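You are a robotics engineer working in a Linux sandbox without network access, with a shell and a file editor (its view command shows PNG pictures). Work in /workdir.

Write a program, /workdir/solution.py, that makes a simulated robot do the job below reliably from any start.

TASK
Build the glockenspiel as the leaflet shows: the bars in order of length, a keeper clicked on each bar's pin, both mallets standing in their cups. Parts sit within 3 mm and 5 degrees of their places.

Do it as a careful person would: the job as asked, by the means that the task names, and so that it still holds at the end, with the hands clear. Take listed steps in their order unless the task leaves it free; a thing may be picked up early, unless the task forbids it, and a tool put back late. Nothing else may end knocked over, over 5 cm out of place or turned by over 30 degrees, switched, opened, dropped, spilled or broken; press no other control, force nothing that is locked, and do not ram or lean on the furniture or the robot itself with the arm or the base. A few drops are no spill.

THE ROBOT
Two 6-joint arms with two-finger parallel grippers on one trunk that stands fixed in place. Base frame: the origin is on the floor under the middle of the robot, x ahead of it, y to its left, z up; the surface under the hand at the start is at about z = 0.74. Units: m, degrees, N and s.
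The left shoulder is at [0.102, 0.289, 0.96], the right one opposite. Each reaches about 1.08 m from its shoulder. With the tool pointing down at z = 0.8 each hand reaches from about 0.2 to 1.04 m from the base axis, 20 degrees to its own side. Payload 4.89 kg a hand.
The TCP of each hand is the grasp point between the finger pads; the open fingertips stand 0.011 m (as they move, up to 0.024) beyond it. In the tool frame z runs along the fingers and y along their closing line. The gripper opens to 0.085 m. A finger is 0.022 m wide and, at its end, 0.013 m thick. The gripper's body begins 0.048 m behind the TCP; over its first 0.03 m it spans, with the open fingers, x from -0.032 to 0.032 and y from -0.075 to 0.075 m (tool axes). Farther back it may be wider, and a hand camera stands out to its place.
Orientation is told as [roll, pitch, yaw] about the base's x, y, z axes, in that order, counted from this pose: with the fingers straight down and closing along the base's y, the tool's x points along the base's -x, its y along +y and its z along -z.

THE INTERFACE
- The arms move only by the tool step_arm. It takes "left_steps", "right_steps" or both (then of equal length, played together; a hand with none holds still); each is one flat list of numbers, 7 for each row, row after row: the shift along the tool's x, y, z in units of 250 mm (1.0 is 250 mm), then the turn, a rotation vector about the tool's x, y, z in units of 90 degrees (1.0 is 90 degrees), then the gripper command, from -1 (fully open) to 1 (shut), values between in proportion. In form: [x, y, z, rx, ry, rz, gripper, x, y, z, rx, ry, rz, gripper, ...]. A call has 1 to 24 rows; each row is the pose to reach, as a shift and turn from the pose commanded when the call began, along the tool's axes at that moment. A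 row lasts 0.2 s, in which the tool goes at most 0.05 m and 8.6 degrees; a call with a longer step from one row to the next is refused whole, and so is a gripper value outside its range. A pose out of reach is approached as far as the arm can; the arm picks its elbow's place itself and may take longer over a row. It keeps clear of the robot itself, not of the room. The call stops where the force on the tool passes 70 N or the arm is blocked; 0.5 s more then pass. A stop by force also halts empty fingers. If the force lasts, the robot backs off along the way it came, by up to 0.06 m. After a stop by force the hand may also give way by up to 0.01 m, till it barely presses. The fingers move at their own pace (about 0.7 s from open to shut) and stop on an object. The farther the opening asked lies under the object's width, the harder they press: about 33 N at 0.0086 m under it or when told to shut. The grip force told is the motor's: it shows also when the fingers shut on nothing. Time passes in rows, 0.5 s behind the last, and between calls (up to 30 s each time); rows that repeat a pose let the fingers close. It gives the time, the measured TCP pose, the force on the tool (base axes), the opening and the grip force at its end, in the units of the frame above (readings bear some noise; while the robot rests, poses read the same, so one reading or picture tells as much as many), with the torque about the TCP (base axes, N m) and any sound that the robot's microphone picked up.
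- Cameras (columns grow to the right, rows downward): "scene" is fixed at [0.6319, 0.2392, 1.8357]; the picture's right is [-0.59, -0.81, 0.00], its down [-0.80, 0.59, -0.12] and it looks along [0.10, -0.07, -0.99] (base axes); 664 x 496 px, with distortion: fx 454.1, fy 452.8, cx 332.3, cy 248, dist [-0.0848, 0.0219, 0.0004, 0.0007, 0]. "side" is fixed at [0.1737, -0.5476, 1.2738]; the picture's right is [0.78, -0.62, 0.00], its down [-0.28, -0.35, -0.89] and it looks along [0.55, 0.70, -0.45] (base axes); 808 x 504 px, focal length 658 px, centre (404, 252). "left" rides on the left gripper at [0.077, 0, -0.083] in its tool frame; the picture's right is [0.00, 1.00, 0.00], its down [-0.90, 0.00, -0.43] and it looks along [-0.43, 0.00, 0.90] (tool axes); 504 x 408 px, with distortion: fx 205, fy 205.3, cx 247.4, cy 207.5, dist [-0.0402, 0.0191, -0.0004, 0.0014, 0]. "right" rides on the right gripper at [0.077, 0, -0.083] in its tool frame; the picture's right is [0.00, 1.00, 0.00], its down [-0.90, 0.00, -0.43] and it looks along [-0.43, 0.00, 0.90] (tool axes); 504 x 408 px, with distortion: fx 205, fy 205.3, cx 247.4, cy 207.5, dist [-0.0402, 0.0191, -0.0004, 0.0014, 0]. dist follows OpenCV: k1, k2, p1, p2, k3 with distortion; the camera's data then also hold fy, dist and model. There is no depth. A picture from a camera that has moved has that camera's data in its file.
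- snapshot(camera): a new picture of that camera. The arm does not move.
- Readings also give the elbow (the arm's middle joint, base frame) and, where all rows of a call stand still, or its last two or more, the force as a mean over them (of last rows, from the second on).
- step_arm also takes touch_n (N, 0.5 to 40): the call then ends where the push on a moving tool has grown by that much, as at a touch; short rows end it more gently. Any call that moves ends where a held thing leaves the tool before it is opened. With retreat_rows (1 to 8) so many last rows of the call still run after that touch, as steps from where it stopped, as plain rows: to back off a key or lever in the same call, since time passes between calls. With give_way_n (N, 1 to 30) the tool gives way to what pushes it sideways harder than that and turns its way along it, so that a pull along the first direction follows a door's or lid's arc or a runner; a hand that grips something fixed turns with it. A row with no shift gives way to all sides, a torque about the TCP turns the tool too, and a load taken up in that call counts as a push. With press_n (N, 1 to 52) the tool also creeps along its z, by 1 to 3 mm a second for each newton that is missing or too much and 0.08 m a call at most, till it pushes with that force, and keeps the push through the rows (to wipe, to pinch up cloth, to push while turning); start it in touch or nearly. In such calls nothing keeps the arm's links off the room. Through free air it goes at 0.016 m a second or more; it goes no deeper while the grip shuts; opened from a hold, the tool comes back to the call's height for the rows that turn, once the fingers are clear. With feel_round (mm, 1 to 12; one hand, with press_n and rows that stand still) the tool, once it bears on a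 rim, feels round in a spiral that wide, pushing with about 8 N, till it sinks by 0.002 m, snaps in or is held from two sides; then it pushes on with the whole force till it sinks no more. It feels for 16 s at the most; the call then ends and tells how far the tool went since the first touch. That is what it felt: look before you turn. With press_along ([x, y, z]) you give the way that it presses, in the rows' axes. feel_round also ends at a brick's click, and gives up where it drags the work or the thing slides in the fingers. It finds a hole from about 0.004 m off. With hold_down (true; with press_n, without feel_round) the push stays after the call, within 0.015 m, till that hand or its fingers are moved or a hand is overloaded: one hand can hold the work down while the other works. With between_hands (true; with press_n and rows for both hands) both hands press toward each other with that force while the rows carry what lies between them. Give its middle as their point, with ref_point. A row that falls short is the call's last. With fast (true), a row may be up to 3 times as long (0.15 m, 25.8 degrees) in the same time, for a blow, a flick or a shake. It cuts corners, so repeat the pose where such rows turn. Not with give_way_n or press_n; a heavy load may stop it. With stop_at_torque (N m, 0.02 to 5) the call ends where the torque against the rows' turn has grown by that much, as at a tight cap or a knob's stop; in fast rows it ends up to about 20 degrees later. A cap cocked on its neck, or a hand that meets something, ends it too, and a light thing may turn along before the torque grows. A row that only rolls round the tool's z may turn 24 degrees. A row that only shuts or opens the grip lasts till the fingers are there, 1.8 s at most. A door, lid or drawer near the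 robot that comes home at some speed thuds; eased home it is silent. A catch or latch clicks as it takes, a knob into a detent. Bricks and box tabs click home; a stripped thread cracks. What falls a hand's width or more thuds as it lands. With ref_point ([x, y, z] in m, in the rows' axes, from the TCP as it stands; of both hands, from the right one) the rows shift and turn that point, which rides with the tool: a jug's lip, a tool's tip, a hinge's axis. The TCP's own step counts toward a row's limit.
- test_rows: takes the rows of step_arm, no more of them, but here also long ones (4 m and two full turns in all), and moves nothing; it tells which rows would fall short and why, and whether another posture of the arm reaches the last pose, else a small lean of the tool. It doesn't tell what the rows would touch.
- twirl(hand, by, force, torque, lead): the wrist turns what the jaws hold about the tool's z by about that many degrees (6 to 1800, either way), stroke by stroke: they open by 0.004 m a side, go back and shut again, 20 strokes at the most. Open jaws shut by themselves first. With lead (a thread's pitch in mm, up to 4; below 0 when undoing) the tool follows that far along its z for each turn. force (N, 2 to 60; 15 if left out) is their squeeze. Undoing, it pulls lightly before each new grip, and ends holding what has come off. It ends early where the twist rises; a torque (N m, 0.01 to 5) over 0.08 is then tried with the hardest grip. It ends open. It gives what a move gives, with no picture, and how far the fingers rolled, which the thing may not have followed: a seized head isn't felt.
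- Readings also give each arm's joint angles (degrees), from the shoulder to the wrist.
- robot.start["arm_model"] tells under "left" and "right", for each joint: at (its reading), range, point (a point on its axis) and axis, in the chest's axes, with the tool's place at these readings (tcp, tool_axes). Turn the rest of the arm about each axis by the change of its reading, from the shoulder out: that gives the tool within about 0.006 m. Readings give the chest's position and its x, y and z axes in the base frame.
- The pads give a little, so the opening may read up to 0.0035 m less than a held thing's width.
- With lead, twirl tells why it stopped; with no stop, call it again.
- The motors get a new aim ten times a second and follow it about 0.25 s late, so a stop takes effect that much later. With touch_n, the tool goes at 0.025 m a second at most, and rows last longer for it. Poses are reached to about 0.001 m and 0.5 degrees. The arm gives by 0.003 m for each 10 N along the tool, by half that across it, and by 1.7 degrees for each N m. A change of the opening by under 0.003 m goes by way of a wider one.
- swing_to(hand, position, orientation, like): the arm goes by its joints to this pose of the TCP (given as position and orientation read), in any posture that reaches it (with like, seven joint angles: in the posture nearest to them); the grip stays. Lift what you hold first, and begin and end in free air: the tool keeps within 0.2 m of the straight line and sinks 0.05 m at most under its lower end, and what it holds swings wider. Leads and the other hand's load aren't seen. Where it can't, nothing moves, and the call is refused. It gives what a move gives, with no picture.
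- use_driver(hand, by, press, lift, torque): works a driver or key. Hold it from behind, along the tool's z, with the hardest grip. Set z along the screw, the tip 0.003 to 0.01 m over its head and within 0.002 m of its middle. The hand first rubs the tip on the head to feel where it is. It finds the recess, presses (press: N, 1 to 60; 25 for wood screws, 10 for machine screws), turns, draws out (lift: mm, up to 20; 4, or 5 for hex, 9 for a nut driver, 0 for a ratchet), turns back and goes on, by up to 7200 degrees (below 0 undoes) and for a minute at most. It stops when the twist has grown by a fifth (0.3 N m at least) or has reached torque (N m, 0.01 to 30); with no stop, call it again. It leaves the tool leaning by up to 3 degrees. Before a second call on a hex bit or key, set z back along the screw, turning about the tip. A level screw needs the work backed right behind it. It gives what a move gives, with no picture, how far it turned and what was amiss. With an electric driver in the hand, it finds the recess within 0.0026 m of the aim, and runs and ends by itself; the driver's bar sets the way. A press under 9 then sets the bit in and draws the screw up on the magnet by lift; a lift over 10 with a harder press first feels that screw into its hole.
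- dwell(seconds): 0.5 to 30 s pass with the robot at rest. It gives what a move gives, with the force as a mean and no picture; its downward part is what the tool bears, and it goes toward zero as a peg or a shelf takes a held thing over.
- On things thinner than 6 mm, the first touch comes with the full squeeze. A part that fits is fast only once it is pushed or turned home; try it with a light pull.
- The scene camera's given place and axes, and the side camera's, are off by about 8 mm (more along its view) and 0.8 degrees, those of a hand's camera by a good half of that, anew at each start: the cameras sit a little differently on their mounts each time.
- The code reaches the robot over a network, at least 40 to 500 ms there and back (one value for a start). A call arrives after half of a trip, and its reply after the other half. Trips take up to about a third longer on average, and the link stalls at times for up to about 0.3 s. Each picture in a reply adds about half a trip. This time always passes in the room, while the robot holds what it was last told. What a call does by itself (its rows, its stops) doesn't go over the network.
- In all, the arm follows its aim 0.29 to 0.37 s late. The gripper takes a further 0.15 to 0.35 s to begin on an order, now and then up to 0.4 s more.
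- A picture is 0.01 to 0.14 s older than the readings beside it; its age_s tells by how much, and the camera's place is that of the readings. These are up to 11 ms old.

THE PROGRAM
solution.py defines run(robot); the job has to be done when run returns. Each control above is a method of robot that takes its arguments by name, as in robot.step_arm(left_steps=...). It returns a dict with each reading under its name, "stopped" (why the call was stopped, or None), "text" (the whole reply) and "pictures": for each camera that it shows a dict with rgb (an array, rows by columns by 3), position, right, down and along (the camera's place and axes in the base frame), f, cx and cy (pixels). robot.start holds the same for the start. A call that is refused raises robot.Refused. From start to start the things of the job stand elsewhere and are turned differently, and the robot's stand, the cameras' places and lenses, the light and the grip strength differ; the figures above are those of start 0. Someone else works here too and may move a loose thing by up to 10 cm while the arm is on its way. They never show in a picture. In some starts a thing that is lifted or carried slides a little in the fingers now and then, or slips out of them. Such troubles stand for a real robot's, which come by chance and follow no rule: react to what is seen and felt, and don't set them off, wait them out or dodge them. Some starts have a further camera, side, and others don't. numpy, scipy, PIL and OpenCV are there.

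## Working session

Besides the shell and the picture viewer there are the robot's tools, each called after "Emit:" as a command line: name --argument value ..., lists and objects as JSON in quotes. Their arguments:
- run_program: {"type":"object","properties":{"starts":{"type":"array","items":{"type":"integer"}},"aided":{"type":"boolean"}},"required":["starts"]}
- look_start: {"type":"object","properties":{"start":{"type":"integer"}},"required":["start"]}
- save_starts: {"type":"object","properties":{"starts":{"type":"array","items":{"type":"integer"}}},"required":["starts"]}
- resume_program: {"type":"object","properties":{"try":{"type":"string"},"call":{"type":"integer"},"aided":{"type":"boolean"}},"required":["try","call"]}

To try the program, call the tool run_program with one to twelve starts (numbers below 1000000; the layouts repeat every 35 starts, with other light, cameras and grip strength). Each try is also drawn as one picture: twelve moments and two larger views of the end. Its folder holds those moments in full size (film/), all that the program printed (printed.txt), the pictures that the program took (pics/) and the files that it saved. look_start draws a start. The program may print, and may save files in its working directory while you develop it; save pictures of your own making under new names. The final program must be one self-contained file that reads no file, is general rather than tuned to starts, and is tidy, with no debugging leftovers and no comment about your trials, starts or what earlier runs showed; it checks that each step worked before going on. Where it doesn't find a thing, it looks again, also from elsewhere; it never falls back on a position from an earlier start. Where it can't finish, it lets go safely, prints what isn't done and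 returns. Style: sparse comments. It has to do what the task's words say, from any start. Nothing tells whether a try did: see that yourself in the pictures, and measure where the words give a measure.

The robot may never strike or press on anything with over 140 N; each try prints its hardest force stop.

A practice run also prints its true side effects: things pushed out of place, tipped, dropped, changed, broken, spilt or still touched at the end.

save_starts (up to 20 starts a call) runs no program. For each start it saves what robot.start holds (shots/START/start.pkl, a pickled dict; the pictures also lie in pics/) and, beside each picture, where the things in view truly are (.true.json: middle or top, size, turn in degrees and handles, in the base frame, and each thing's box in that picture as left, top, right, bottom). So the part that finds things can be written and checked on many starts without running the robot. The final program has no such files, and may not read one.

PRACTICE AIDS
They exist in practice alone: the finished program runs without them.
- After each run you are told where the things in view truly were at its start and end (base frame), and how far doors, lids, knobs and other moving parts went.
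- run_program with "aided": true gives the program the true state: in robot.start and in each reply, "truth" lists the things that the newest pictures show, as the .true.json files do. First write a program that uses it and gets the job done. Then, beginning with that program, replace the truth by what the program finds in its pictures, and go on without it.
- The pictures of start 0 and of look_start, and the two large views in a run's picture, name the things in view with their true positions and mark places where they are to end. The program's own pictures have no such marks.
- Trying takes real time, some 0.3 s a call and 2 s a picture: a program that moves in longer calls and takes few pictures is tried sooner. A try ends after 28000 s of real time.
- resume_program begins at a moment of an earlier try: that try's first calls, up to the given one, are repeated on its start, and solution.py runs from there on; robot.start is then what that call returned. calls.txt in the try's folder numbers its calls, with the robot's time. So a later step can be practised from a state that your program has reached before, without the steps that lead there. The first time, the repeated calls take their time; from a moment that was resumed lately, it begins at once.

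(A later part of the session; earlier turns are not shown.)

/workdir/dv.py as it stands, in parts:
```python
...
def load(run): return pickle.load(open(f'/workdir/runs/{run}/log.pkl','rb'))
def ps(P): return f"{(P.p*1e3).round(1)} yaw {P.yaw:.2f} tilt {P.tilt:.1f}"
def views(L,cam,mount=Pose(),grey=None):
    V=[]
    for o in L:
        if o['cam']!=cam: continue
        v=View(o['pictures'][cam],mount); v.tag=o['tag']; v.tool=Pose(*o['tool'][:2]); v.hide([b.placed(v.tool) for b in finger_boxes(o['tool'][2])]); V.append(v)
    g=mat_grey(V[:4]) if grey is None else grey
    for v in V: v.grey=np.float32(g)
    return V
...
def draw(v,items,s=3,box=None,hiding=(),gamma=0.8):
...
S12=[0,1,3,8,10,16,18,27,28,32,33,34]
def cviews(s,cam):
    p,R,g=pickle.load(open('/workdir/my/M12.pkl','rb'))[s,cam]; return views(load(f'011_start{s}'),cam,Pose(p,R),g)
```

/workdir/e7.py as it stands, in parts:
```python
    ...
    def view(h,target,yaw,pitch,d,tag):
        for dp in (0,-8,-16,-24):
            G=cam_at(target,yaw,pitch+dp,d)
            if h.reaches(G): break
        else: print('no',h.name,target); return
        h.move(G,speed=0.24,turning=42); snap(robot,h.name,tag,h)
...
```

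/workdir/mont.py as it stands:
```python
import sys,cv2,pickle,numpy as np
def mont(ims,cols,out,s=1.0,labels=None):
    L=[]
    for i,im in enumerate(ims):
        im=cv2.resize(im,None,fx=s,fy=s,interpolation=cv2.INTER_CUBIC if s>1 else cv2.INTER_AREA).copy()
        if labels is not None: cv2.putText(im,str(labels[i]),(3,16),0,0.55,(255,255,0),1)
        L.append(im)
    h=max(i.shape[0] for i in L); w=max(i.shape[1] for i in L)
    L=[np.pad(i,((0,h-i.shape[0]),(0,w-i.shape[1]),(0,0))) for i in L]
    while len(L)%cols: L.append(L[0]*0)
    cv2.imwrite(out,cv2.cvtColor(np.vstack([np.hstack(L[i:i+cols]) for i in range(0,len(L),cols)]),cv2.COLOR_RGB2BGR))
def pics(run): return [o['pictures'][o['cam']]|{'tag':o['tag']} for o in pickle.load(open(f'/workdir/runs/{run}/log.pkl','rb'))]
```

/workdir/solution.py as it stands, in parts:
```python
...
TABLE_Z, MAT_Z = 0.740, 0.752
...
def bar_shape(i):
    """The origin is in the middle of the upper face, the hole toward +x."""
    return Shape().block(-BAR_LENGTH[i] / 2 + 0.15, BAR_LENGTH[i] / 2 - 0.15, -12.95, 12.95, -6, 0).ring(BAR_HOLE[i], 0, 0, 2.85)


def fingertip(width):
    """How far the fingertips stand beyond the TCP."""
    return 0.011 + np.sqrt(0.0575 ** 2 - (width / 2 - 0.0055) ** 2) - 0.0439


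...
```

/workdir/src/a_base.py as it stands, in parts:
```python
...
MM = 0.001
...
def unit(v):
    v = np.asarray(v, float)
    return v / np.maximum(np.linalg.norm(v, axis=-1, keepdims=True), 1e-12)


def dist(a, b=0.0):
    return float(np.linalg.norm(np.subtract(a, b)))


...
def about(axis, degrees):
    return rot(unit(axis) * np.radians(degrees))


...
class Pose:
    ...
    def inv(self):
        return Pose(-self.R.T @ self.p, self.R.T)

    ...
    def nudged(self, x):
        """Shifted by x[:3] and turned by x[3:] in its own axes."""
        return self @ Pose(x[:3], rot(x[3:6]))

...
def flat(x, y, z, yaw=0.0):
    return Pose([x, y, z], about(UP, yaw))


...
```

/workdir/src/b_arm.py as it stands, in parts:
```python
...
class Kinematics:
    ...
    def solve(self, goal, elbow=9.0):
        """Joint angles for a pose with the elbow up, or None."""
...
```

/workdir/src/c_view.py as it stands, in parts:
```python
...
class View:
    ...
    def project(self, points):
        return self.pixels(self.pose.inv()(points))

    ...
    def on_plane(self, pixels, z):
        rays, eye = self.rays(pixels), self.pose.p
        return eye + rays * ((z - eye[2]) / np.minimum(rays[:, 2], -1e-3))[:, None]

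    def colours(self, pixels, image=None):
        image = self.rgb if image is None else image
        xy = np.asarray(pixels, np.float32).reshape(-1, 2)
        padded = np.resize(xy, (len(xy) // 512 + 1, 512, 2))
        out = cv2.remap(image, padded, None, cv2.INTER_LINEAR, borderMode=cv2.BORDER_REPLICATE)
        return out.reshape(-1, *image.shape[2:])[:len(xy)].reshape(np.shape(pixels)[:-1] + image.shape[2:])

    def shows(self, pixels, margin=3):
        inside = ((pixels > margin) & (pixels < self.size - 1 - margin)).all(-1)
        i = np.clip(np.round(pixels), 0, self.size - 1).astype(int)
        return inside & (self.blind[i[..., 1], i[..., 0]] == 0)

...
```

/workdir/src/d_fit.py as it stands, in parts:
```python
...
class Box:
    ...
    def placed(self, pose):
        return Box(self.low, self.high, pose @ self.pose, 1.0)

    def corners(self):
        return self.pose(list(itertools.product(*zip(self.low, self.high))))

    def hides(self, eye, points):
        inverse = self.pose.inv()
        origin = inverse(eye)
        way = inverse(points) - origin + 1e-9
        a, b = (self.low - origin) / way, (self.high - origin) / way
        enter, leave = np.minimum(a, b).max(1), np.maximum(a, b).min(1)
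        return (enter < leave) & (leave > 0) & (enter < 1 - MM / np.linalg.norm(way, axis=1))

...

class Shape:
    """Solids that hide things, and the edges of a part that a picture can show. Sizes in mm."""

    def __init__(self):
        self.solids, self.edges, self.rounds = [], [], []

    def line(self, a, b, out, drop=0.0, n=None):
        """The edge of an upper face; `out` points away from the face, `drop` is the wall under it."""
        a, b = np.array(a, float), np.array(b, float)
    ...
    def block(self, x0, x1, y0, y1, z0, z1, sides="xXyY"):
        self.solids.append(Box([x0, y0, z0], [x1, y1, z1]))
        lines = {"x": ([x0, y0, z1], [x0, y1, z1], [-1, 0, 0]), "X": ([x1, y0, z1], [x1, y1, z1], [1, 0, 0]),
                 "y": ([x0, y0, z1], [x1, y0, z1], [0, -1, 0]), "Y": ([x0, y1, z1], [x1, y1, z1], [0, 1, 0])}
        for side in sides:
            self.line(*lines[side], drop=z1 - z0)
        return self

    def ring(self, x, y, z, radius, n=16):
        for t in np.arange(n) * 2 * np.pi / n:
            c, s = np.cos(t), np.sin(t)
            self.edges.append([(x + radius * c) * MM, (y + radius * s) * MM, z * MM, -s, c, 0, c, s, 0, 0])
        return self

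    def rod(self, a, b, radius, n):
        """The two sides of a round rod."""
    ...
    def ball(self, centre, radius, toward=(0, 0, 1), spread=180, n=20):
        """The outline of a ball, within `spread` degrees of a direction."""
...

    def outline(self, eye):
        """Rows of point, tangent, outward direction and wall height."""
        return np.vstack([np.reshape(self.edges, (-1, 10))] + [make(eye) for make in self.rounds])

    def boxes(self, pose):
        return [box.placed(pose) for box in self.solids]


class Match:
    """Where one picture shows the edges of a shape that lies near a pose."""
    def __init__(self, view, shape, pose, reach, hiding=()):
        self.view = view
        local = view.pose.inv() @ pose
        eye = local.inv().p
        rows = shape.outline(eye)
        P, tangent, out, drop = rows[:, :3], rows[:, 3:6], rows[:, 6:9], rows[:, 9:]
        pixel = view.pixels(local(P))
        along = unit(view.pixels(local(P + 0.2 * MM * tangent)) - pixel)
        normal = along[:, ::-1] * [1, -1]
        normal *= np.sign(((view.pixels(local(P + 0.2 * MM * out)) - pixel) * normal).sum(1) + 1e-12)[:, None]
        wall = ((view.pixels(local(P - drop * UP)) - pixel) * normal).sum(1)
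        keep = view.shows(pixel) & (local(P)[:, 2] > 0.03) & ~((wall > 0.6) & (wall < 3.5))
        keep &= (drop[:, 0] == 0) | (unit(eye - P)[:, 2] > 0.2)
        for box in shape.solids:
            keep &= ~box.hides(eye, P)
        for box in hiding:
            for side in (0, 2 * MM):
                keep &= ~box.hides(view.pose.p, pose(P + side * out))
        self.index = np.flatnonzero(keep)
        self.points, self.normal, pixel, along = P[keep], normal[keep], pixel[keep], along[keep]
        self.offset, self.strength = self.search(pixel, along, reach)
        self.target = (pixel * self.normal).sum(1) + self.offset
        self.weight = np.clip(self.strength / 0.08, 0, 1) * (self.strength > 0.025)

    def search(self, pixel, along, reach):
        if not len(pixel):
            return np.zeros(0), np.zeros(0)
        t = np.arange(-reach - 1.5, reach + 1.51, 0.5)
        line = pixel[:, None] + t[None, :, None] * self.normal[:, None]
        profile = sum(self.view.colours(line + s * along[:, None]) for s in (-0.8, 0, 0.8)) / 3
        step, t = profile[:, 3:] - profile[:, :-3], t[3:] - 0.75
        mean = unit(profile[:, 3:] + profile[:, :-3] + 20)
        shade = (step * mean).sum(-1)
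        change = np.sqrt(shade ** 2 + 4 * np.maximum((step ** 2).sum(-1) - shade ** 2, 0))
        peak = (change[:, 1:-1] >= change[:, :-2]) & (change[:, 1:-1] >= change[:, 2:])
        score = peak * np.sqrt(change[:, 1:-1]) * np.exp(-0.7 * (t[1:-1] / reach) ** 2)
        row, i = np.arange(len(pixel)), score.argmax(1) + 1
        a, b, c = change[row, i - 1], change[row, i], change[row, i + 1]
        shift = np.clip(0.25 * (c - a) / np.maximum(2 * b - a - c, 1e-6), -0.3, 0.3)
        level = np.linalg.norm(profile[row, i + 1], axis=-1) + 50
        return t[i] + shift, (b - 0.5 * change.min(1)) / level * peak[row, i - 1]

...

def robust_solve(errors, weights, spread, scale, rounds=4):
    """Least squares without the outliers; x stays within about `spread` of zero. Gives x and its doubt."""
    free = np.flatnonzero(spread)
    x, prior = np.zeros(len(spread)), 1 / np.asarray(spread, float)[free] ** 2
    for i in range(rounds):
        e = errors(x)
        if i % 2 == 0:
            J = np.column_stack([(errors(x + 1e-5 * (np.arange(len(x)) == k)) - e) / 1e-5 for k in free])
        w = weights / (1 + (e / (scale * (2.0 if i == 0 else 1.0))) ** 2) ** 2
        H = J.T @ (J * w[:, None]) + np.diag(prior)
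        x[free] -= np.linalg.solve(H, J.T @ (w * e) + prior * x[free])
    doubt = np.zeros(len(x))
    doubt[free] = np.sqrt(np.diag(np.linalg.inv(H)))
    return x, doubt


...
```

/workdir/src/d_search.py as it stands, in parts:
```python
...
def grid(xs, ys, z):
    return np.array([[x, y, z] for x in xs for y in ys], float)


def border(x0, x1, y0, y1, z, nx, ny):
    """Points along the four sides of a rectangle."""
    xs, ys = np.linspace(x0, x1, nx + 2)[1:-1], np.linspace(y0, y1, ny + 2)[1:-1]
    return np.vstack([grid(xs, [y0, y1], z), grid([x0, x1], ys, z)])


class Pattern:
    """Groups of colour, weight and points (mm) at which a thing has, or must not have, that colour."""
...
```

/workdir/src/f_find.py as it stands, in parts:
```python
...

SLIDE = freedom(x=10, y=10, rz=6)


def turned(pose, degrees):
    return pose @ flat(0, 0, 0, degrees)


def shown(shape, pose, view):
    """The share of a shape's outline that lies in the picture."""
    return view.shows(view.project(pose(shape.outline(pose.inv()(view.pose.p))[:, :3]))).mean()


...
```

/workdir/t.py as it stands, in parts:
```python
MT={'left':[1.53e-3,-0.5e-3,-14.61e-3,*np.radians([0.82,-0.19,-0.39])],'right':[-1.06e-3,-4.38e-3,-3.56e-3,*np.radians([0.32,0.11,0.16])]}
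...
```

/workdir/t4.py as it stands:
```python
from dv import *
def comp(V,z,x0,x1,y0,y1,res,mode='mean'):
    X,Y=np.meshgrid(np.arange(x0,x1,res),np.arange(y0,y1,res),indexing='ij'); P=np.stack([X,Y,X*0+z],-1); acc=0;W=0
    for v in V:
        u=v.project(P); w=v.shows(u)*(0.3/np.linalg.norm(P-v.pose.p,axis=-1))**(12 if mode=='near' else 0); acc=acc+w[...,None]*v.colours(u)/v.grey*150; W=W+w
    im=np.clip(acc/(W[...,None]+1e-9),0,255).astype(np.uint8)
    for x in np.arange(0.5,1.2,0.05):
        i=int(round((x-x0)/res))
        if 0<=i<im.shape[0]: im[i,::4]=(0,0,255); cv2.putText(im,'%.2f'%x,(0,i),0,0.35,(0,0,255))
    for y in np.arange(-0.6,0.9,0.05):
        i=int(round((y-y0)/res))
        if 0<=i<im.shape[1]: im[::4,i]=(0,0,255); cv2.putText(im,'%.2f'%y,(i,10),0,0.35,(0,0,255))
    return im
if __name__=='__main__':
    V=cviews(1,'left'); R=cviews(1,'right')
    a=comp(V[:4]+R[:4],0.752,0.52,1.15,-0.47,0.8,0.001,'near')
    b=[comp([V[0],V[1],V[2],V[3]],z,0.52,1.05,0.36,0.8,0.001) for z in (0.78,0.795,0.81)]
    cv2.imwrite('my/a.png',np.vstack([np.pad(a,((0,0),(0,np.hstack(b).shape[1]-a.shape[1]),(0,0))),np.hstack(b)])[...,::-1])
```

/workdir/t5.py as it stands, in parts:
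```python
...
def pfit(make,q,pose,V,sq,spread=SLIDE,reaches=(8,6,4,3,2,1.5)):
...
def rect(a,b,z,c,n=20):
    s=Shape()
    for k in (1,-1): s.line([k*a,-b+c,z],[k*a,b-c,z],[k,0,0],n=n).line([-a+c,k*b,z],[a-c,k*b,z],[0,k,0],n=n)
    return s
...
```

View /workdir/my/a.png

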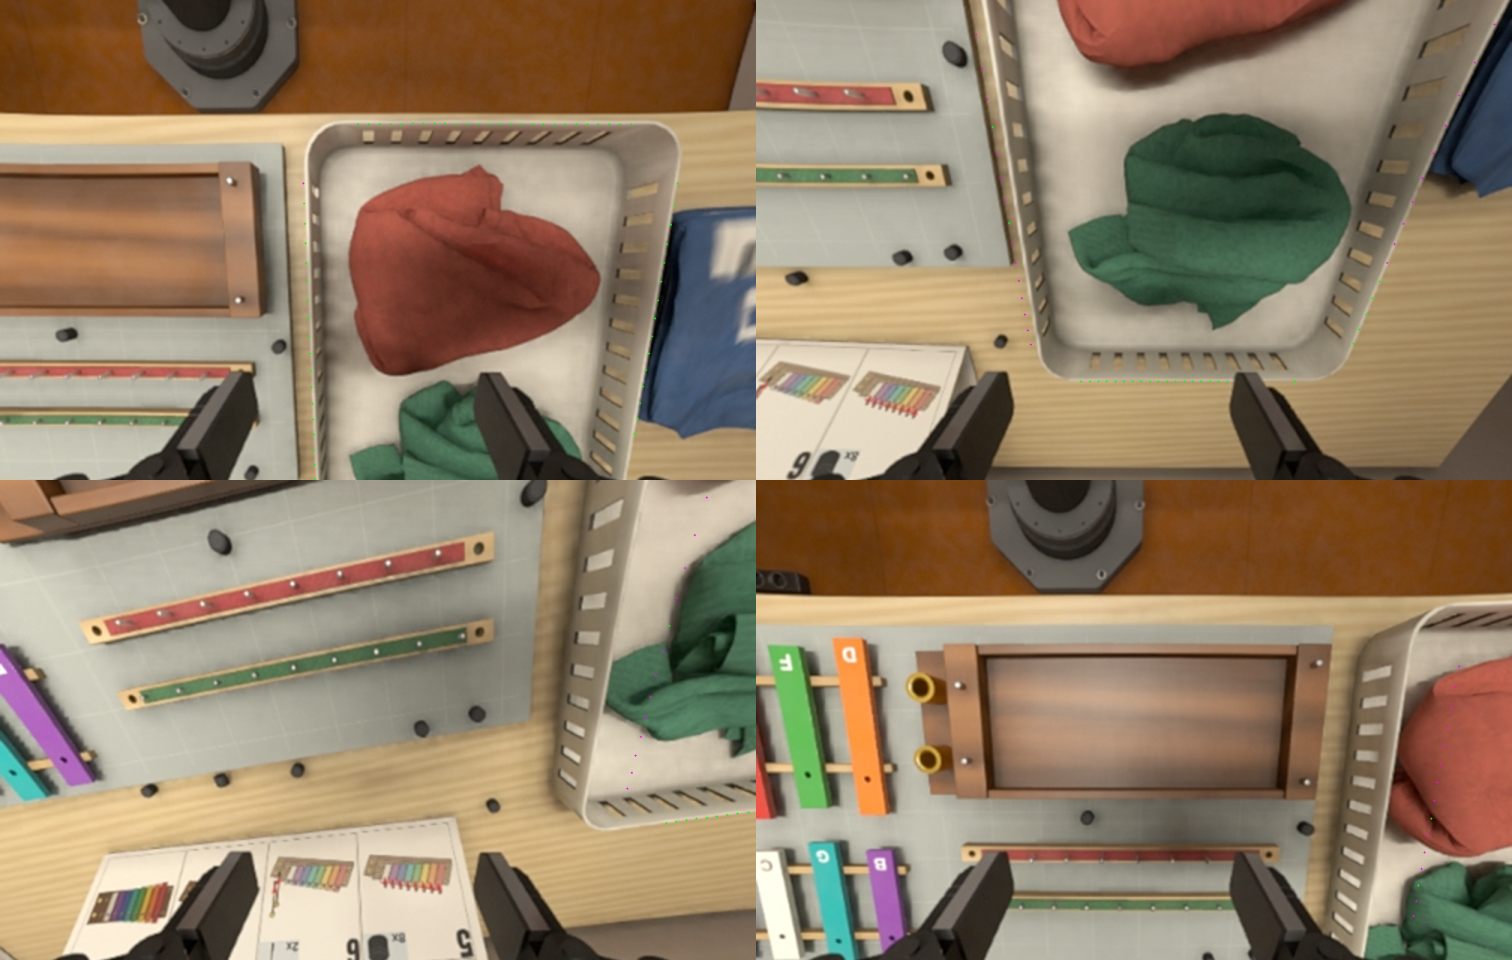

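```bash
cd /workdir; cat > t6.py <<'E'
from t5 import *
V=cviews(1,'left')
for z in (0.79,0.8,0.81,0.82): print(z,[V[i].on_plane([p],z)[0,1].round(4) for i,p in enumerate([(204.7,153),(170.5,133),(405,80),(418,180)])])
mk=lambda q:rect(*q,35,26)
for z,a,b,y in ((60,224,141,.534),(65,220,138,.533),(55,226,143,.535)):
    q,P,s=pfit(mk,[a,b,z],flat(0.791,y,TABLE_Z),V,[8,8,8],reaches=(4,3,2,1.5)); print(q,ps(P),s)
    if z==60: ims=[draw(V[i],[(mk(q),P)],2) for i in (0,1,2,3)]
mont([i[:640] for i in ims],2,'my/a.png',0.75)
E
python3 t6.py
```

```text
0.79 [np.float64(0.398), np.float64(0.3945), np.float64(0.3983), np.float64(0.3993)]
0.8 [np.float64(0.4001), np.float64(0.3982), np.float64(0.3917), np.float64(0.3909)]
0.81 [np.float64(0.4022), np.float64(0.4018), np.float64(0.3851), np.float64(0.3825)]
0.82 [np.float64(0.4042), np.float64(0.4054), np.float64(0.3785), np.float64(0.3741)]
[221.0516 139.002   63.7193] [791.  532.4 740. ] yaw -0.00 tilt 0.0 0.5479945711397523
[219.922  137.8589  65.4886] [790.5 531.9 740. ] yaw 0.12 tilt 0.0 0.7186289273532674
[225.4215 143.1882  56.7241] [792.6 533.7 740. ] yaw 0.10 tilt 0.0 0.5778294447555622
```

```bash
cd /workdir; python3 - <<'E'
s=open('src/d_fit.py').read()
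a=s.index("    def hides(self, eye, points):"); b=s.index("class Shape:")
s=s[:a]+'''    def entry(self, eye, ways):
        """After how many lengths each way from the eye enters the box."""
        origin, ways = self.pose.inv()(eye), ways @ self.pose.R + 1e-9
        a, b = (self.low - origin) / ways, (self.high - origin) / ways
        enter, leave = np.minimum(a, b).max(1), np.maximum(a, b).min(1)
        return np.where((enter < leave) & (leave > 0), enter, np.inf)

    def hides(self, eye, points):
        return self.entry(eye, points - eye) < 1 - MM / np.linalg.norm(points - eye, axis=1)


class Solids:
    """Many boxes, for clearance checks."""

    def __init__(self, boxes):
        self.middle = np.array([box.pose((box.low + box.high) / 2) for box in boxes])
        self.axes = np.array([box.pose.R.T for box in boxes])
        self.half = np.array([(box.high - box.low) / 2 for box in boxes])
        self.corners = np.vstack([box.corners() for box in boxes])

    def lowest(self, pose):
        return pose(self.corners)[:, 2].min()

    def gap(self, pose, other, far=0.04):
        """The least distance from these boxes, carried to a pose, to the other ones."""
        offset = other.middle - pose(self.middle)[:, None]
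        rough = np.abs(np.einsum("jab,ijb->ija", other.axes, offset)) - other.half
        i, j = np.nonzero(rough.max(2) < np.linalg.norm(self.half, axis=1)[:, None] + far)
        A, B = self.axes[i] @ pose.R.T, other.axes[j]
        tests = np.hstack([A, B, unit(np.cross(A[:, :, None], B[:, None]) + 1e-7).reshape(-1, 9, 3)])
        width = lambda axes, half: (np.abs(tests @ axes.transpose(0, 2, 1)) * half[:, None]).sum(2)
        apart = np.abs((tests * offset[i, j][:, None]).sum(2)) - width(A, self.half[i]) - width(B, other.half[j])
        return float(apart.max(1).min(initial=far))


'''+s[b:]
s=s.replace('''    def __init__(self):
        self.solids, self.edges, self.rounds = [], [], []
''','''    def __init__(self, dark=False):
        self.solids, self.edges, self.rounds, self.dark = [], [], [], dark
''')
s=s.replace('''    def outline(self, eye):
        """Rows of point''','''    def hull(self, points, n):
        """The outline of the convex body round these points."""
        points = np.array(points, float) * MM
        middle = points.mean(0)

        def outline(eye):
            w = unit(middle - eye)
            u = unit(np.cross(w, [0.6, 0.8, 0.01]))
            rays = points - eye
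            seen = rays @ np.c_[u, np.cross(w, u)] / (rays @ w)[:, None]
            order = cv2.convexHull(np.float32(1000 * seen), returnPoints=False)[:, 0]
            order = np.r_[order, order[0]]
            way = np.r_[0, np.cumsum(np.linalg.norm(np.diff(seen[order], axis=0), axis=1))]
            at = (np.arange(n) + 0.5) / n * way[-1]
            k = np.searchsorted(way, at) - 1
            side = points[order[k + 1]] - points[order[k]]
            P = points[order[k]] + side * ((at - way[k]) / (way[k + 1] - way[k]))[:, None]
            out = unit(np.cross(side, P - eye))
            return np.c_[P, unit(side), out * np.sign((out * (P - middle)).sum(1))[:, None], np.zeros(n)]
        self.rounds.append(outline)
        return self

    def outline(self, eye):
        """Rows of point''')
s=s.replace('''
    def boxes(self, pose):
        return [box.placed(pose) for box in self.solids]
''','')
s=s.replace("self.search(pixel, along, reach)","self.search(pixel, along, reach, shape.dark)").replace("def search(self, pixel, along, reach):","def search(self, pixel, along, reach, dark):")
s=s.replace('''        peak = (change''','''        if dark:
            change = np.maximum(shade, 0)
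        peak = (change''')
a=s.index("def robust_solve")
s=s[:a]+'''def robust_solve(errors, weights, spread, scale, x=None):
    """Least squares without the outliers; x stays within about `spread` of zero. Gives x and its doubt."""
    free, doubt = np.flatnonzero(spread), np.zeros(len(spread))
    x, prior = np.zeros(len(spread)) if x is None else x.copy(), 1 / spread[free] ** 2
    for i in range(4):
        e = errors(x)
        if i % 2 == 0:
            J = np.column_stack([(errors(x + 1e-5 * (np.arange(len(x)) == k)) - e) / 1e-5 for k in free])
        w = weights / (1 + (e / (scale * (2.0 if i == 0 else 1.0))) ** 2) ** 2
        H = J.T @ (J * w[:, None]) + np.diag(prior)
        x[free] -= np.linalg.solve(H, J.T @ (w * e) + prior * x[free])
    doubt[free] = np.sqrt(np.diag(np.linalg.inv(H)))
    return x, doubt


def freedom(x=0.0, y=0.0, z=0.0, rx=0.0, ry=0.0, rz=0.0):
    return np.r_[np.array([x, y, z]) * MM, np.radians([rx, ry, rz])]


LYING = freedom(x=10, y=10, rz=6)
LOOSE = freedom(10, 10, 10, 8, 8, 6)


class Fit:
    """The pose of a shape in some pictures, and the share of its edges that were found."""

    def __init__(self, shape, start, views, spread=LYING, reaches=(6, 3, 2, 1.5), hiding=()):
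        x = np.zeros(6)
        for reach in reaches:
            matches = [Match(view, shape, start.nudged(x), reach, hiding) for view in views]
            weights = np.concatenate([m.weight for m in matches])

            def errors(step):
                pose = start.nudged(step)
                return np.concatenate([m.errors(pose) for m in matches])
            x, self.doubt = robust_solve(errors, weights, spread, 0.35 * reach, x)
        left = errors(x)
        self.pose, self.change, self.count = start.nudged(x), x, len(left)
        self.share = float((weights * (np.abs(left) < 0.7)).sum() / (len(left) + 3))
        self.closeness = float((weights / (1 + (left / 0.4) ** 2)).sum() / (len(left) + 3))


'''
s=s.replace('''        for box in hiding:
            for side in (0, 2 * MM):
                keep &= ~box.hides(view.pose.p, pose(P + side * out))
''','''        both = pose(np.vstack([P, P + 2 * MM * out]))
        for box in hiding:
            keep &= ~box.hides(view.pose.p, both).reshape(2, -1).any(0)
''')
open('src/d_fit.py','w').write(s)
s=open('src/f_find.py').read().replace("SLIDE = freedom(x=10, y=10, rz=6)\n\n\n","").replace("SLIDE","LYING"); open('src/f_find.py','w').write(s)
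E
echo "SLIDE=LYING" >> dv.py
cat > t6.py <<'E'
from t5 import *
def barrel(rings,n=32):
    t=np.arange(n)*2*np.pi/n
    return np.vstack([np.c_[np.full(n,x),r*np.cos(t),r*np.sin(t)] for x,r in rings])
L=load('006_start17'); MT={'left':[1.53e-3,-0.5e-3,-14.61e-3,*np.radians([0.82,-0.19,-0.39])],'right':[-1.06e-3,-4.38e-3,-3.56e-3,*np.radians([0.32,0.11,0.16])]}
V=views(L,'right',Pose().nudged(np.array(MT['right'])),[150]*3)[-4:]
mk=lambda q:Shape().hull(barrel([(0,q[0]),(q[1],q[0])]),60).rod([90,0,0],[150,0,0],q[2],10).ball([q[3],0,0],q[4],(1,0,0),140)
q,P,s=pfit(mk,[6,66,3.5,191,11],flat(0.641,-0.298,0.7675),V,[1,2,1,3,1],freedom(3,3,2,0,1,2),(4,3,2,1.5)); print(q,ps(P),s)
ims=[draw(v,[(mk(q),P)],4,(*(u.min(0)-15),*(u.max(0)+15))) for v in V for u in [v.project(P([[0,0,0],[0.2,0,0]]))]]
mont([i if i.shape[0]<i.shape[1] else i.transpose(1,0,2) for i in ims],2,'my/a.png',0.75)
V=views(load('012_start17'),'left',Pose().nudged(np.array(MT['left'])),[150]*3)[:1]+views(load('010_start17'),'left',Pose().nudged(np.array(MT['left'])),[150]*3)[15:17]
mk=lambda q:Shape(True).hull(barrel([(0,q[0]),(q[1],q[0]),(q[2],q[3])])[:,::-1],36)
q,P,s=pfit(mk,[6.5,10.5,12,5],flat(0.7437,0.058,0.752),V,[1,1,1,1],freedom(3,3),(3,2,1.5)); print(q,ps(P),s)
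E
python3 t6.py
```

```text
[  5.8181  64.5441   3.3349 189.7771  10.5437] [ 641.4 -298.1  767.8] yaw 0.01 tilt 0.1 0.8398376841956696
[ 6.4837 10.3826 12.      5.    ] [743.9  57.  752. ] yaw 0.00 tilt 0.0 1.0
```

View /workdir/my/a.png

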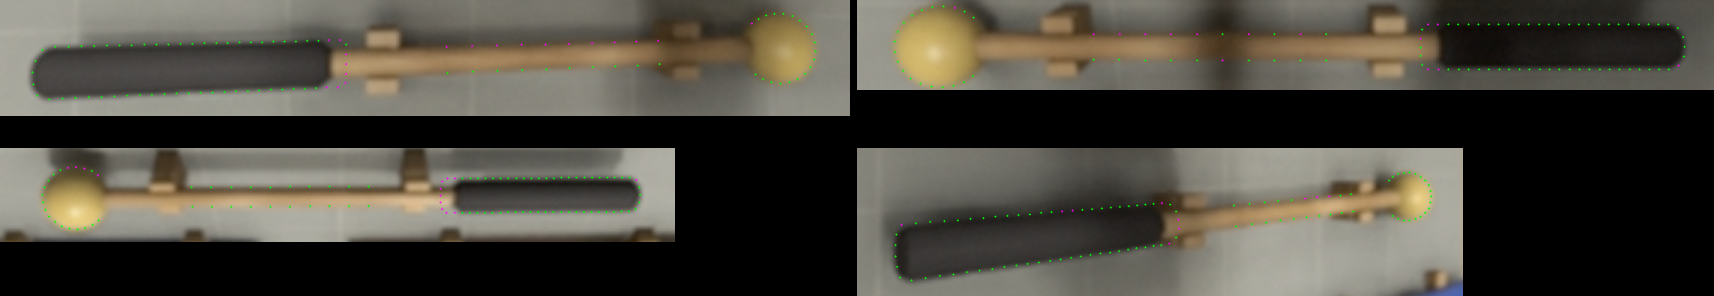

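```bash
cd /workdir; cat > src/e_parts.py <<'E'
# ---------------------------------------------------------------- the hand and the kit (sizes in mm)

def fingertip(width):
    """How far the fingertips stand beyond the TCP."""
    return 0.011 + np.sqrt(0.0575 ** 2 - (width / 2 - 0.0055) ** 2) - 0.0439


def finger_boxes(width):
    h, t = width / 2 / MM, fingertip(width) / MM
    boxes = [Box([-20, -42, -103], [20, 42, -48])]
    for s in (1, -1):
        boxes += [Box([-11, s * h, t - 38], [11, s * (h + 13), t]),
                  Box([-14, s * h, t - 58], [14, s * (h + 31), t - 40]),
                  Box([-18, s * min(h, 20), -70], [18, s * (h + 14), t - 40]),
                  Box([-17, s * 58, -92], [17, s * 77, -32])]
    return boxes


def hand_boxes(width):
    return finger_boxes(width) + [Box([-39, -39, -200], [39, 39, -100]), Box([-58, -19, -122], [-37, 19, -78]),
                                  Box([58, -19, -118], [102, 19, -68]), Box([-55, -55, -300], [55, 55, -200])]


TABLE_Z, MAT_Z = 0.740, 0.752
NOTES = ["red", "orange", "yellow", "green", "teal", "blue", "purple", "white"]
BAR_LENGTH = 170 * 2 ** (-np.array([0, 2, 4, 5, 7, 9, 11, 12]) / 24)
BAR_HOLE = np.linspace(46.9, 33.2, 8)
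PITCH = 33.06
PIN_Y = (3.5 - np.arange(8)) * PITCH
BAR_TOP, KEEPER_SEAT = 19.5, 28.0  # above the rails' undersides
RAIL_SEATS = [flat(40.05 * MM, 0, 30 * MM, -3.41), flat(-40.05 * MM, 0, 30 * MM, 3.41)]
CUPS = np.array([[30, -181, 36], [-30, -181, 36]]) * MM


class Part:
    """A thing's outline, colours and bulk, and where it was last seen."""

    def __init__(self, name, shape, pattern, bulk, height, turns=(0,)):
        self.name, self.shape, self.pattern, self.bulk = name, shape, pattern, shape.solids + bulk
        self.height, self.turns = height, turns
        self.pose, self.fitted = None, False

    def boxes(self, pose=None):
        pose = pose or self.pose
        return [box.placed(pose) for box in self.bulk] if pose else []


def barrel(*rings):
    """Points on circles, given as place along x and radius."""
    t = np.linspace(0, 2 * np.pi, 40, endpoint=False)
    return np.vstack([np.c_[np.full(len(t), x), r * np.cos(t), r * np.sin(t)] for x, r in rings])


def rim(x, y, z, corner):
    shape = Shape()
    for s in (1, -1):
        shape.line([s * x, corner - y, z], [s * x, y - corner, z], [s, 0, 0])
        shape.line([corner - x, s * y, z], [x - corner, s * y, z], [0, s, 0])
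    return shape


def make_mat():
    pattern = Pattern(("grey", 1, border(-168, 168, -368, 368, 0, 6, 10)),
                      ("grey", -1, border(-187, 187, -387, 387, -6, 6, 10)))
    return Part("mat", rim(175, 375, 0, 4), pattern, [Box([-175, -375, -12], [175, 375, 0])], MAT_Z)


def make_basket():
    pattern = Pattern(("pale", 1, border(-217, 217, -131, 131, 40, 10, 5)),
                      ("pale", -1, border(-242, 242, -156, 156, 25, 10, 5)))
    bulk = [Box([-227, -141, 0], [227, 141, 55]), Box([-190, -110, 0], [190, 110, 75])]
    return Part("basket", rim(227, 141, 54, 35), pattern, bulk, TABLE_Z)


def make_leaflet():
    """A tent card; the origin is the middle of its front foot."""
    face = Pose(R=about([0, 1, 0], 24.5))
    shape = Shape().line([0, -210, 0], [0, 210, 0], [-1, 0, 0])
    for s in (1, -1):
        shape.line([0, s * 210, 0], face([0, s * 210, 120]), [0, s, 0])
    edge = lambda side, foot: face(np.vstack([grid([0], np.linspace(-195, 195, 10), foot)]
                                             + [grid([0], [-side, side], z) for z in (15, 40, 70, 100)]))
    outside = np.vstack([grid([-9], np.linspace(-195, 195, 10), 0), edge(222, 0)[10:]])
    bulk = [Box([0, -211, 0], [60, 211, 300], face), Box([50, -211, 0], [250, 211, 100])]
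    return Part("leaflet", shape, Pattern(("pale", 1, edge(202, 10)), ("pale", -1, outside)), bulk, TABLE_Z)


def make_frame():
    shape, bulk = Shape().block(-66, 66, -200, -162, 0, 8, "xXy"), [Box([-60, -140, 0], [60, 140, 5])]
    for s in (1, -1):
        shape.block(-65.9, 65.9, *sorted([s * 134.4, s * 161.8]), 0, 29.7)
        shape.block(*sorted([s * 58.2, s * 65.9]), -134, 134, 0, 26.4, "xX")
        shape.ring(s * 30, -181, 36, 12, 20).ring(s * 30, -181, 36, 8)
        shape.solids.append(Box([s * 30 - 9, -190, 0], [s * 30 + 9, -172, 35.5]))
        bulk.append(Box([s * 30 - 11, -192, 0], [s * 30 + 11, -170, 36]))
        bulk += [Box([-3, s * 144, 0], [3, s * 150, 10], seat) for seat in RAIL_SEATS]
    inside = np.vstack([grid([-60, 60], np.linspace(-150, 154, 8), 26), grid([-15, 15], [-150, 154], 30),
                        grid([-58, 0, 58], [-192], 8)])
    outside = np.vstack([grid([-76, 76], np.linspace(-180, 150, 8), 12), grid([-40, 0, 40], [-210, 174], 12)])
    return Part("frame", shape, Pattern(("brown", 1, inside), ("brown", -1, outside)), bulk, MAT_Z, (0, 180))


def make_rail(colour):
    shape, bulk = Shape().block(-7.9, 7.9, -157.9, 157.9, 0, 11.7).block(-5.8, 5.8, -137.3, 137.3, 13, 13.01), []
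    shape.ring(0, 147.3, 11.7, 3.6).ring(0, -147.3, 11.7, 3.6)
    pins, top = (PIN_Y, 29) if colour == "red" else ((np.arange(9) - 4) * PITCH, 21)
    for y in pins:
        shape.rod([0, y, 15], [0, y, top - 4], 2, top // 8)
        bulk.append(Box([-2, y - 2, 12], [2, y + 2, top]))
    along = np.linspace(-132, 132, 12)
    pattern = Pattern((colour, 1, grid([-2.5, 2.5], along, 13)), (colour, -0.7, grid([-11, 11], along[::2], 13)),
                      (colour, -0.3, grid([0], [-150, -142, 142, 150], 13)))
    return Part(colour + " rail", shape, pattern, bulk, MAT_Z)


def make_bar(i):
    """The origin is in the middle of the upper face, the hole toward +x."""
    half = BAR_LENGTH[i] / 2
    shape = Shape().block(0.15 - half, half - 0.15, -12.95, 12.95, -6, 0).ring(BAR_HOLE[i], 0, 0, 2.85)
    pattern = Pattern((NOTES[i], 1, grid(np.linspace(5 - half, half - 5, 7), [-9, 9], 0)),
                      (NOTES[i], -1, border(-half - 6, half + 6, -18, 18, 0, 5, 2)))
    return Part(NOTES[i] + " bar", shape, pattern, [], MAT_Z + 15 * MM, (0, 180))


def make_mallet():
    """The origin is the end of the handle, +x toward the ball."""
    shape = Shape().hull(barrel((0, 4.2), (2, 5.9), (59.5, 5.9), (61.5, 4.2)), 56)
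    shape.rod([88, 0, 0], [145, 0, 0], 3.4, 8).ball([190.6, 0, 0], 10.7, (1, 0, 0), 140)
    pattern = Pattern(("black", 0.6, grid(np.linspace(5, 57, 6), [-2.5, 2.5], 0)),
                      ("black", -0.6, border(-9, 72, -12, 12, 0, 4, 1)),
                      ("straw", 0.4, grid([186, 195], [-4, 4], 0)), ("straw", -0.4, border(174, 207, -17, 17, 0, 1, 1)))
    bulk = [Box([0, -6, -6], [62, 6, 6]), Box([62, -3.5, -3.5], [180, 3.5, 3.5]), Box([180, -10, -10], [202, 10, 10])]
    return Part("mallet", shape, pattern, bulk, MAT_Z + 15.5 * MM)


class Keeper(Part):
    """The origin is its middle; its closed end leans from +z toward +x by `tilt`."""
    POINTS = barrel((-6, 6.5), (4.4, 6.5), (6, 5))
    RESTS = (0, 90, 135, 180)

    def __init__(self, tilt=0, pose=None):
        self.body = Pose(R=about([0, 1, 0], tilt - 90))
        points = self.body(self.POINTS)
        bulk = [Box([-6, -5.6, -5.6], [6, 5.6, 5.6], self.body)]
        super().__init__("keeper", Shape(dark=True).hull(points, 32), None, bulk, -points[:, 2].min() * MM)
        self.tilt, self.pose, self.tries = tilt, pose, 0


E
cat >> src/f_find.py <<'E'
def best_views(shape, pose, views, count=3):
    worth = [shown(shape, pose, v) / dist(v.pose.p, pose.p) ** 2 for v in views]
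    return [views[i] for i in np.argsort(worth)[::-1][:count] if worth[i] > 0]


class Room:
    """What is known to stand on the table."""

    def __init__(self):
        self.mat, self.basket, self.leaflet, self.frame = make_mat(), make_basket(), make_leaflet(), make_frame()
        self.rails = [make_rail("red"), make_rail("green")]
        self.bars = [make_bar(i) for i in range(8)]
        self.mallets = [make_mallet(), make_mallet()]
        self.keepers, self.racks = [], []

    def things(self):
        return [self.mat, self.basket, self.leaflet, self.frame, *self.rails, *self.bars, *self.mallets, *self.keepers]

    def boxes(self, *without):
        return [box for thing in self.things() if thing not in without for box in thing.boxes()] + self.racks

    def solids(self, *without):
        return Solids(self.boxes(*without) + [Box([0.45, -1, 0], [1.5, 1, TABLE_Z - 0.02], scale=1)])

    def near(self, point, radius, *without):
        """The boxes that come within `radius` of a point."""
        boxes = self.boxes(*without)
        return [box for box in boxes if box.distance(point) < radius]

    def floor(self, point):
        on_mat = self.mat.pose and (np.abs(self.mat.pose.inv()(point)[:2]) < [0.175, 0.375]).all()
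        return MAT_Z if on_mat else TABLE_Z

    def note_racks(self):
        for part in self.bars + self.mallets:
            if part.pose and abs(part.pose.p[2] - part.height) < 2 * MM:
                posts = ([Box([s * 33, -29, -15], [s * 48, 29, -6]) for s in (1, -1)] if part in self.bars else
                         [Box([x - 5, -8, -15], [x + 5, 8, 2]) for x in (75, 162)])
                self.racks += [box.placed(part.pose) for box in posts]

    def locate(self, part, views, middle=None, span=0.15, loose=False):
        """Searches the pictures for a part, lying as it came or (loose) anyhow; True if it is found."""
        where = {} if middle is None else {"middle": middle, "span": span}
        heights = (TABLE_Z + 5 * MM, MAT_Z + 0.065) if loose else (part.height, part.height)
        spread, best = LOOSE if loose else LYING, (1.1, None)
        twins = [other for other in self.things() if other.name == part.name and other is not part and other.pose]
        for score, rough in part.pattern.search(views, heights, spread, **where):
            if score < 0.35 or best[0] > 1.55 or any(dist(rough.p, twin.pose.p) < 0.012 for twin in twins):
                continue
            good = best_views(part.shape, rough, views, 4)
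            for turn, reaches in itertools.product(part.turns, [(3, 2, 1.5), (8, 5, 3, 2, 1.5)]):
                fit = Fit(part.shape, turned(rough, turn), good, spread, reaches)
                value = fit.share + part.pattern.score(fit.pose, good)
                if value > best[0] and fit.share > 0.4:
                    best = (value, fit.pose)
        part.pose, part.value = best[1], best[0]
        return part.pose is not None

    def dark_spots(self, view):
        """Where a picture shows black patches of a keeper's size."""
        bright = cv2.GaussianBlur((view.rgb / view.grey).max(2), (0, 0), 0.7)
        pixels, areas = [], []
        for level in (0.14, 0.19, 0.25, 0.32, 0.41, 0.52, 0.65):
            _, labels, stats, middles = cv2.connectedComponentsWithStats(np.uint8(bright < level))
            for k, (x, y, w, h, area) in enumerate(stats):
                if k and 14 < area < 2500 and area > 0.45 * w * h and max(w, h) < 2.8 * min(w, h) and min(x, y) > 5:
                    window = np.s_[y - 5:y + h + 5, x - 5:x + w + 5]
                    away = cv2.distanceTransform(np.uint8(labels[window] != k), cv2.DIST_L2, 3)
                    around = np.median(bright[window][(away > 2.5) & (away < 5)])
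                    if np.median(bright[window][away == 0]) < 0.58 * around and 0.45 < level / around < 0.8:
                        pixels.append(middles[k])
                        areas.append(area)
        if not pixels:
            return []
        pixels, eye = np.array(pixels), view.pose.p
        rays = view.rays(pixels)
        depth = (TABLE_Z - eye[2]) / np.minimum(rays[:, 2], -1e-3)
        ruled_out = ~view.shows(pixels) | (rays[:, 2] > -0.45)
        for thing in self.things():
            for box in [] if thing in self.keepers else thing.boxes():
                entry = box.entry(eye, rays)
                depth = np.minimum(depth, entry)
                if thing in (self.basket, self.leaflet, *self.mallets):
                    ruled_out |= np.isfinite(entry)
        depth += 6 * MM / np.minimum(rays[:, 2], -0.1)
        du, dv = (view.rays(pixels + step) - rays for step in np.eye(2))
        size = areas * np.linalg.norm(np.cross(du, dv), axis=1) * (depth / MM) ** 2
        spots = eye + rays * depth[:, None]
        local = self.mat.pose.inv()(spots)
        inside = (np.abs(local[:, 1]) < 0.42) & (local[:, 0] ** 2 < 0.4 ** 2) & (spots[:, 0] > self.mat.pose.p[0] - 0.21)
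        return list(spots[inside & ~ruled_out & (size > 90) & (size < 420)])

    def blackness(self, spot, views):
        """For each picture with a free sight of a spot: its brightness against that round it."""
        boxes, result = self.near(spot, 0.15, *self.keepers), []
        t = np.linspace(0, 2 * np.pi, 12, endpoint=False)[:, None]
        for view in views:
            w = unit(view.pose.p - spot)
            u = unit(np.cross(w, [0.6, 0.8, 0.01]))
            circle = u * np.cos(t) + np.cross(w, u) * np.sin(t)
            pixels = view.project(spot + np.vstack([4 * MM * circle, 12 * MM * circle]))
            if view.shows(pixels[:12]).all() and w[2] > 0.5 and not any(b.hides(view.pose.p, spot[None])[0] for b in boxes):
                bright = (view.colours(pixels) / view.grey).max(1)
                result.append(np.median(bright[:12]) / np.median(bright[12:]))
        return np.array(result)

    def spot_keepers(self, views):
        """Forgets loose keepers that these pictures show to be gone, and adds new ones."""
        def plausible(spot, otherwise):
            dark = self.blackness(spot, views) < 0.66
            return dark.mean() >= 0.5 if len(dark) else otherwise
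        self.keepers = [k for k in self.keepers if k.fitted or k.pose is None or plausible(k.pose.p, True)]
        found = [(dist(spot, view.pose.p) / unit(view.pose.p - spot)[2] ** 2, spot)
                 for view in views for spot in self.dark_spots(view)]
        for _, spot in sorted(found, key=lambda f: f[0]):
            if all(dist(spot[:2], k.pose.p[:2]) > 11 * MM for k in self.keepers if k.pose) and plausible(spot, False):
                self.keepers.append(Keeper(0, Pose(spot)))


E
python3 - <<'E'
s=open('/workdir/src/d_fit.py').read()
s=s.replace('''    def entry(self, eye, ways):''','''    def distance(self, point):
        local = self.pose.inv()(point)
        return dist(local, np.clip(local, self.low, self.high))

    def entry(self, eye, ways):''')
open('/workdir/src/d_fit.py','w').write(s)
E
cat > t7.py <<'E'
from t4 import *
ims=[]
for s in [int(a) for a in sys.argv[1:]] or S12:
    if s==10: continue
    V=cviews(s,'left')+cviews(s,'right'); room=Room(); t0=time.time(); out=[]
    SV=V[:4]+V[7:11]
    for p in room.things():
        room.locate(p,SV); out.append(f"{p.name[:3]} {p.value:.2f}")
    t1=time.time(); room.spot_keepers(V)
    m=room.mat.pose; rel=lambda p: ps(m.inv()@p.pose) if p.pose else None
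    print(s,' '.join(out),len(room.keepers),'%.0f %.0fs'%(t1-t0,time.time()-t1)); print('   ',rel(room.basket),rel(room.leaflet),rel(room.mallets[0]))
    x0,y0=m.p[0]-0.22,m.p[1]-0.42
    im=comp(SV,0.752,x0,x0+0.52,y0,y0+0.85,0.00135,'near')
    for k in room.keepers: cv2.circle(im,(int((k.pose.p[1]-y0)/0.00135),int((k.pose.p[0]-x0)/0.00135)),11,(255,0,0),1)
    ims.append(im)
mont(ims,3,'my/a.png',1,[s for s in S12 if s!=10])
E
python3 t7.py
```

```text
0 mat 1.21 bas 1.10 lea 1.32 fra 1.73 red 1.66 gre 1.32 red 1.91 ora 1.96 yel 1.94 gre 1.92 tea 1.94 blu 1.93 pur 1.90 whi 1.71 mal 1.57 mal 1.61 34 16 1s
    None [ 328.3 -745.4  -12. ] yaw 0.02 tilt 0.0 [ -99.6 -448.    15.5] yaw 0.05 tilt 0.0
1 mat 1.17 bas 1.10 lea 1.64 fra 1.89 red 1.78 gre 1.63 red 1.92 ora 1.91 yel 1.75 gre 1.95 tea 1.95 blu 1.89 pur 1.87 whi 1.82 mal 1.73 mal 1.66 21 8 1s
    None [ 269.3 -119.8  -12. ] yaw -2.09 tilt 0.0 [ -99.6 -505.8   15.5] yaw -0.11 tilt 0.0
3 mat 1.69 bas 1.10 lea 1.49 fra 1.81 red 1.80 gre 1.65 red 1.81 ora 1.91 yel 1.84 gre 1.94 tea 1.94 blu 1.95 pur 1.87 whi 1.86 mal 1.70 mal 1.76 27 8 1s
    None [233.1  21.8 -12. ] yaw -9.69 tilt 0.0 [ -99.6 -342.3   15.5] yaw 0.18 tilt 0.0
8 mat 1.71 bas 1.10 lea 1.50 fra 1.78 red 1.23 gre 1.58 red 1.91 ora 1.94 yel 1.94 gre 1.88 tea 1.96 blu 1.87 pur 1.90 whi 1.86 mal 1.75 mal 1.72 28 9 1s
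    None [216.1 -48.9 -12. ] yaw -0.14 tilt 0.0 [ -99.5 -292.2   15.5] yaw 0.09 tilt 0.0
16 mat 1.61 bas 1.10 lea 1.10 fra 1.79 red 1.19 gre 1.43 red 1.92 ora 1.84 yel 1.71 gre 1.94 tea 1.96 blu 1.94 pur 1.90 whi 1.77 mal 1.71 mal 1.10 21 10 1s
    None None [ 99.4 291.7  15.5] yaw 179.99 tilt 0.0
18 mat 1.56 bas 1.10 lea 1.10 fra 1.74 red 1.10 gre 1.75 red 1.88 ora 1.93 yel 1.94 gre 1.88 tea 1.95 blu 1.84 pur 1.94 whi 1.73 mal 1.71 mal 1.10 21 10 1s
    None None [ 99.5 292.   15.5] yaw 179.92 tilt 0.0
27 mat 1.72 bas 1.10 lea 1.10 fra 1.80 red 1.10 gre 1.74 red 1.92 ora 1.96 yel 1.94 gre 1.85 tea 1.93 blu 1.93 pur 1.89 whi 1.69 mal 1.75 mal 1.10 28 10 1s
    None None [ 99.4 342.   15.5] yaw -179.99 tilt 0.0
28 mat 1.53 bas 1.10 lea 1.49 fra 1.77 red 1.83 gre 1.70 red 1.88 ora 1.92 yel 1.95 gre 1.89 tea 1.92 blu 1.89 pur 1.88 whi 1.81 mal 1.66 mal 1.72 19 9 1s
    None [-248.1  -35.5  -12. ] yaw -178.78 tilt 0.0 [ 99.6 291.9  15.5] yaw 179.98 tilt 0.0
32 mat 1.69 bas 1.10 lea 1.38 fra 1.86 red 1.80 gre 1.58 red 1.87 ora 1.90 yel 1.68 gre 1.92 tea 1.92 blu 1.91 pur 1.88 whi 1.80 mal 1.73 mal 1.10 26 9 1s
    None [256.3 -50.3 -12. ] yaw 8.36 tilt 0.0 [ -99.8 -292.1   15.5] yaw -0.09 tilt 0.0Traceback (most recent call last):
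  File "/workdir/t7.py", line 9, in <module>
    t1=time.time(); room.spot_keepers(V)
                    ~~~~~~~~~~~~~~~~~^^^
  File "/workdir/src/f_find.py", line 160, in spot_keepers
    for view in views for spot in self.dark_spots(view)]
                                  ~~~~~~~~~~~~~~~^^^^^^
  File "/workdir/src/f_find.py", line 135, in dark_spots
    local = self.mat.pose.inv()(spots)
            ^^^^^^^^^^^^^^^^^
AttributeError: 'NoneType' object has no attribute 'inv'
```

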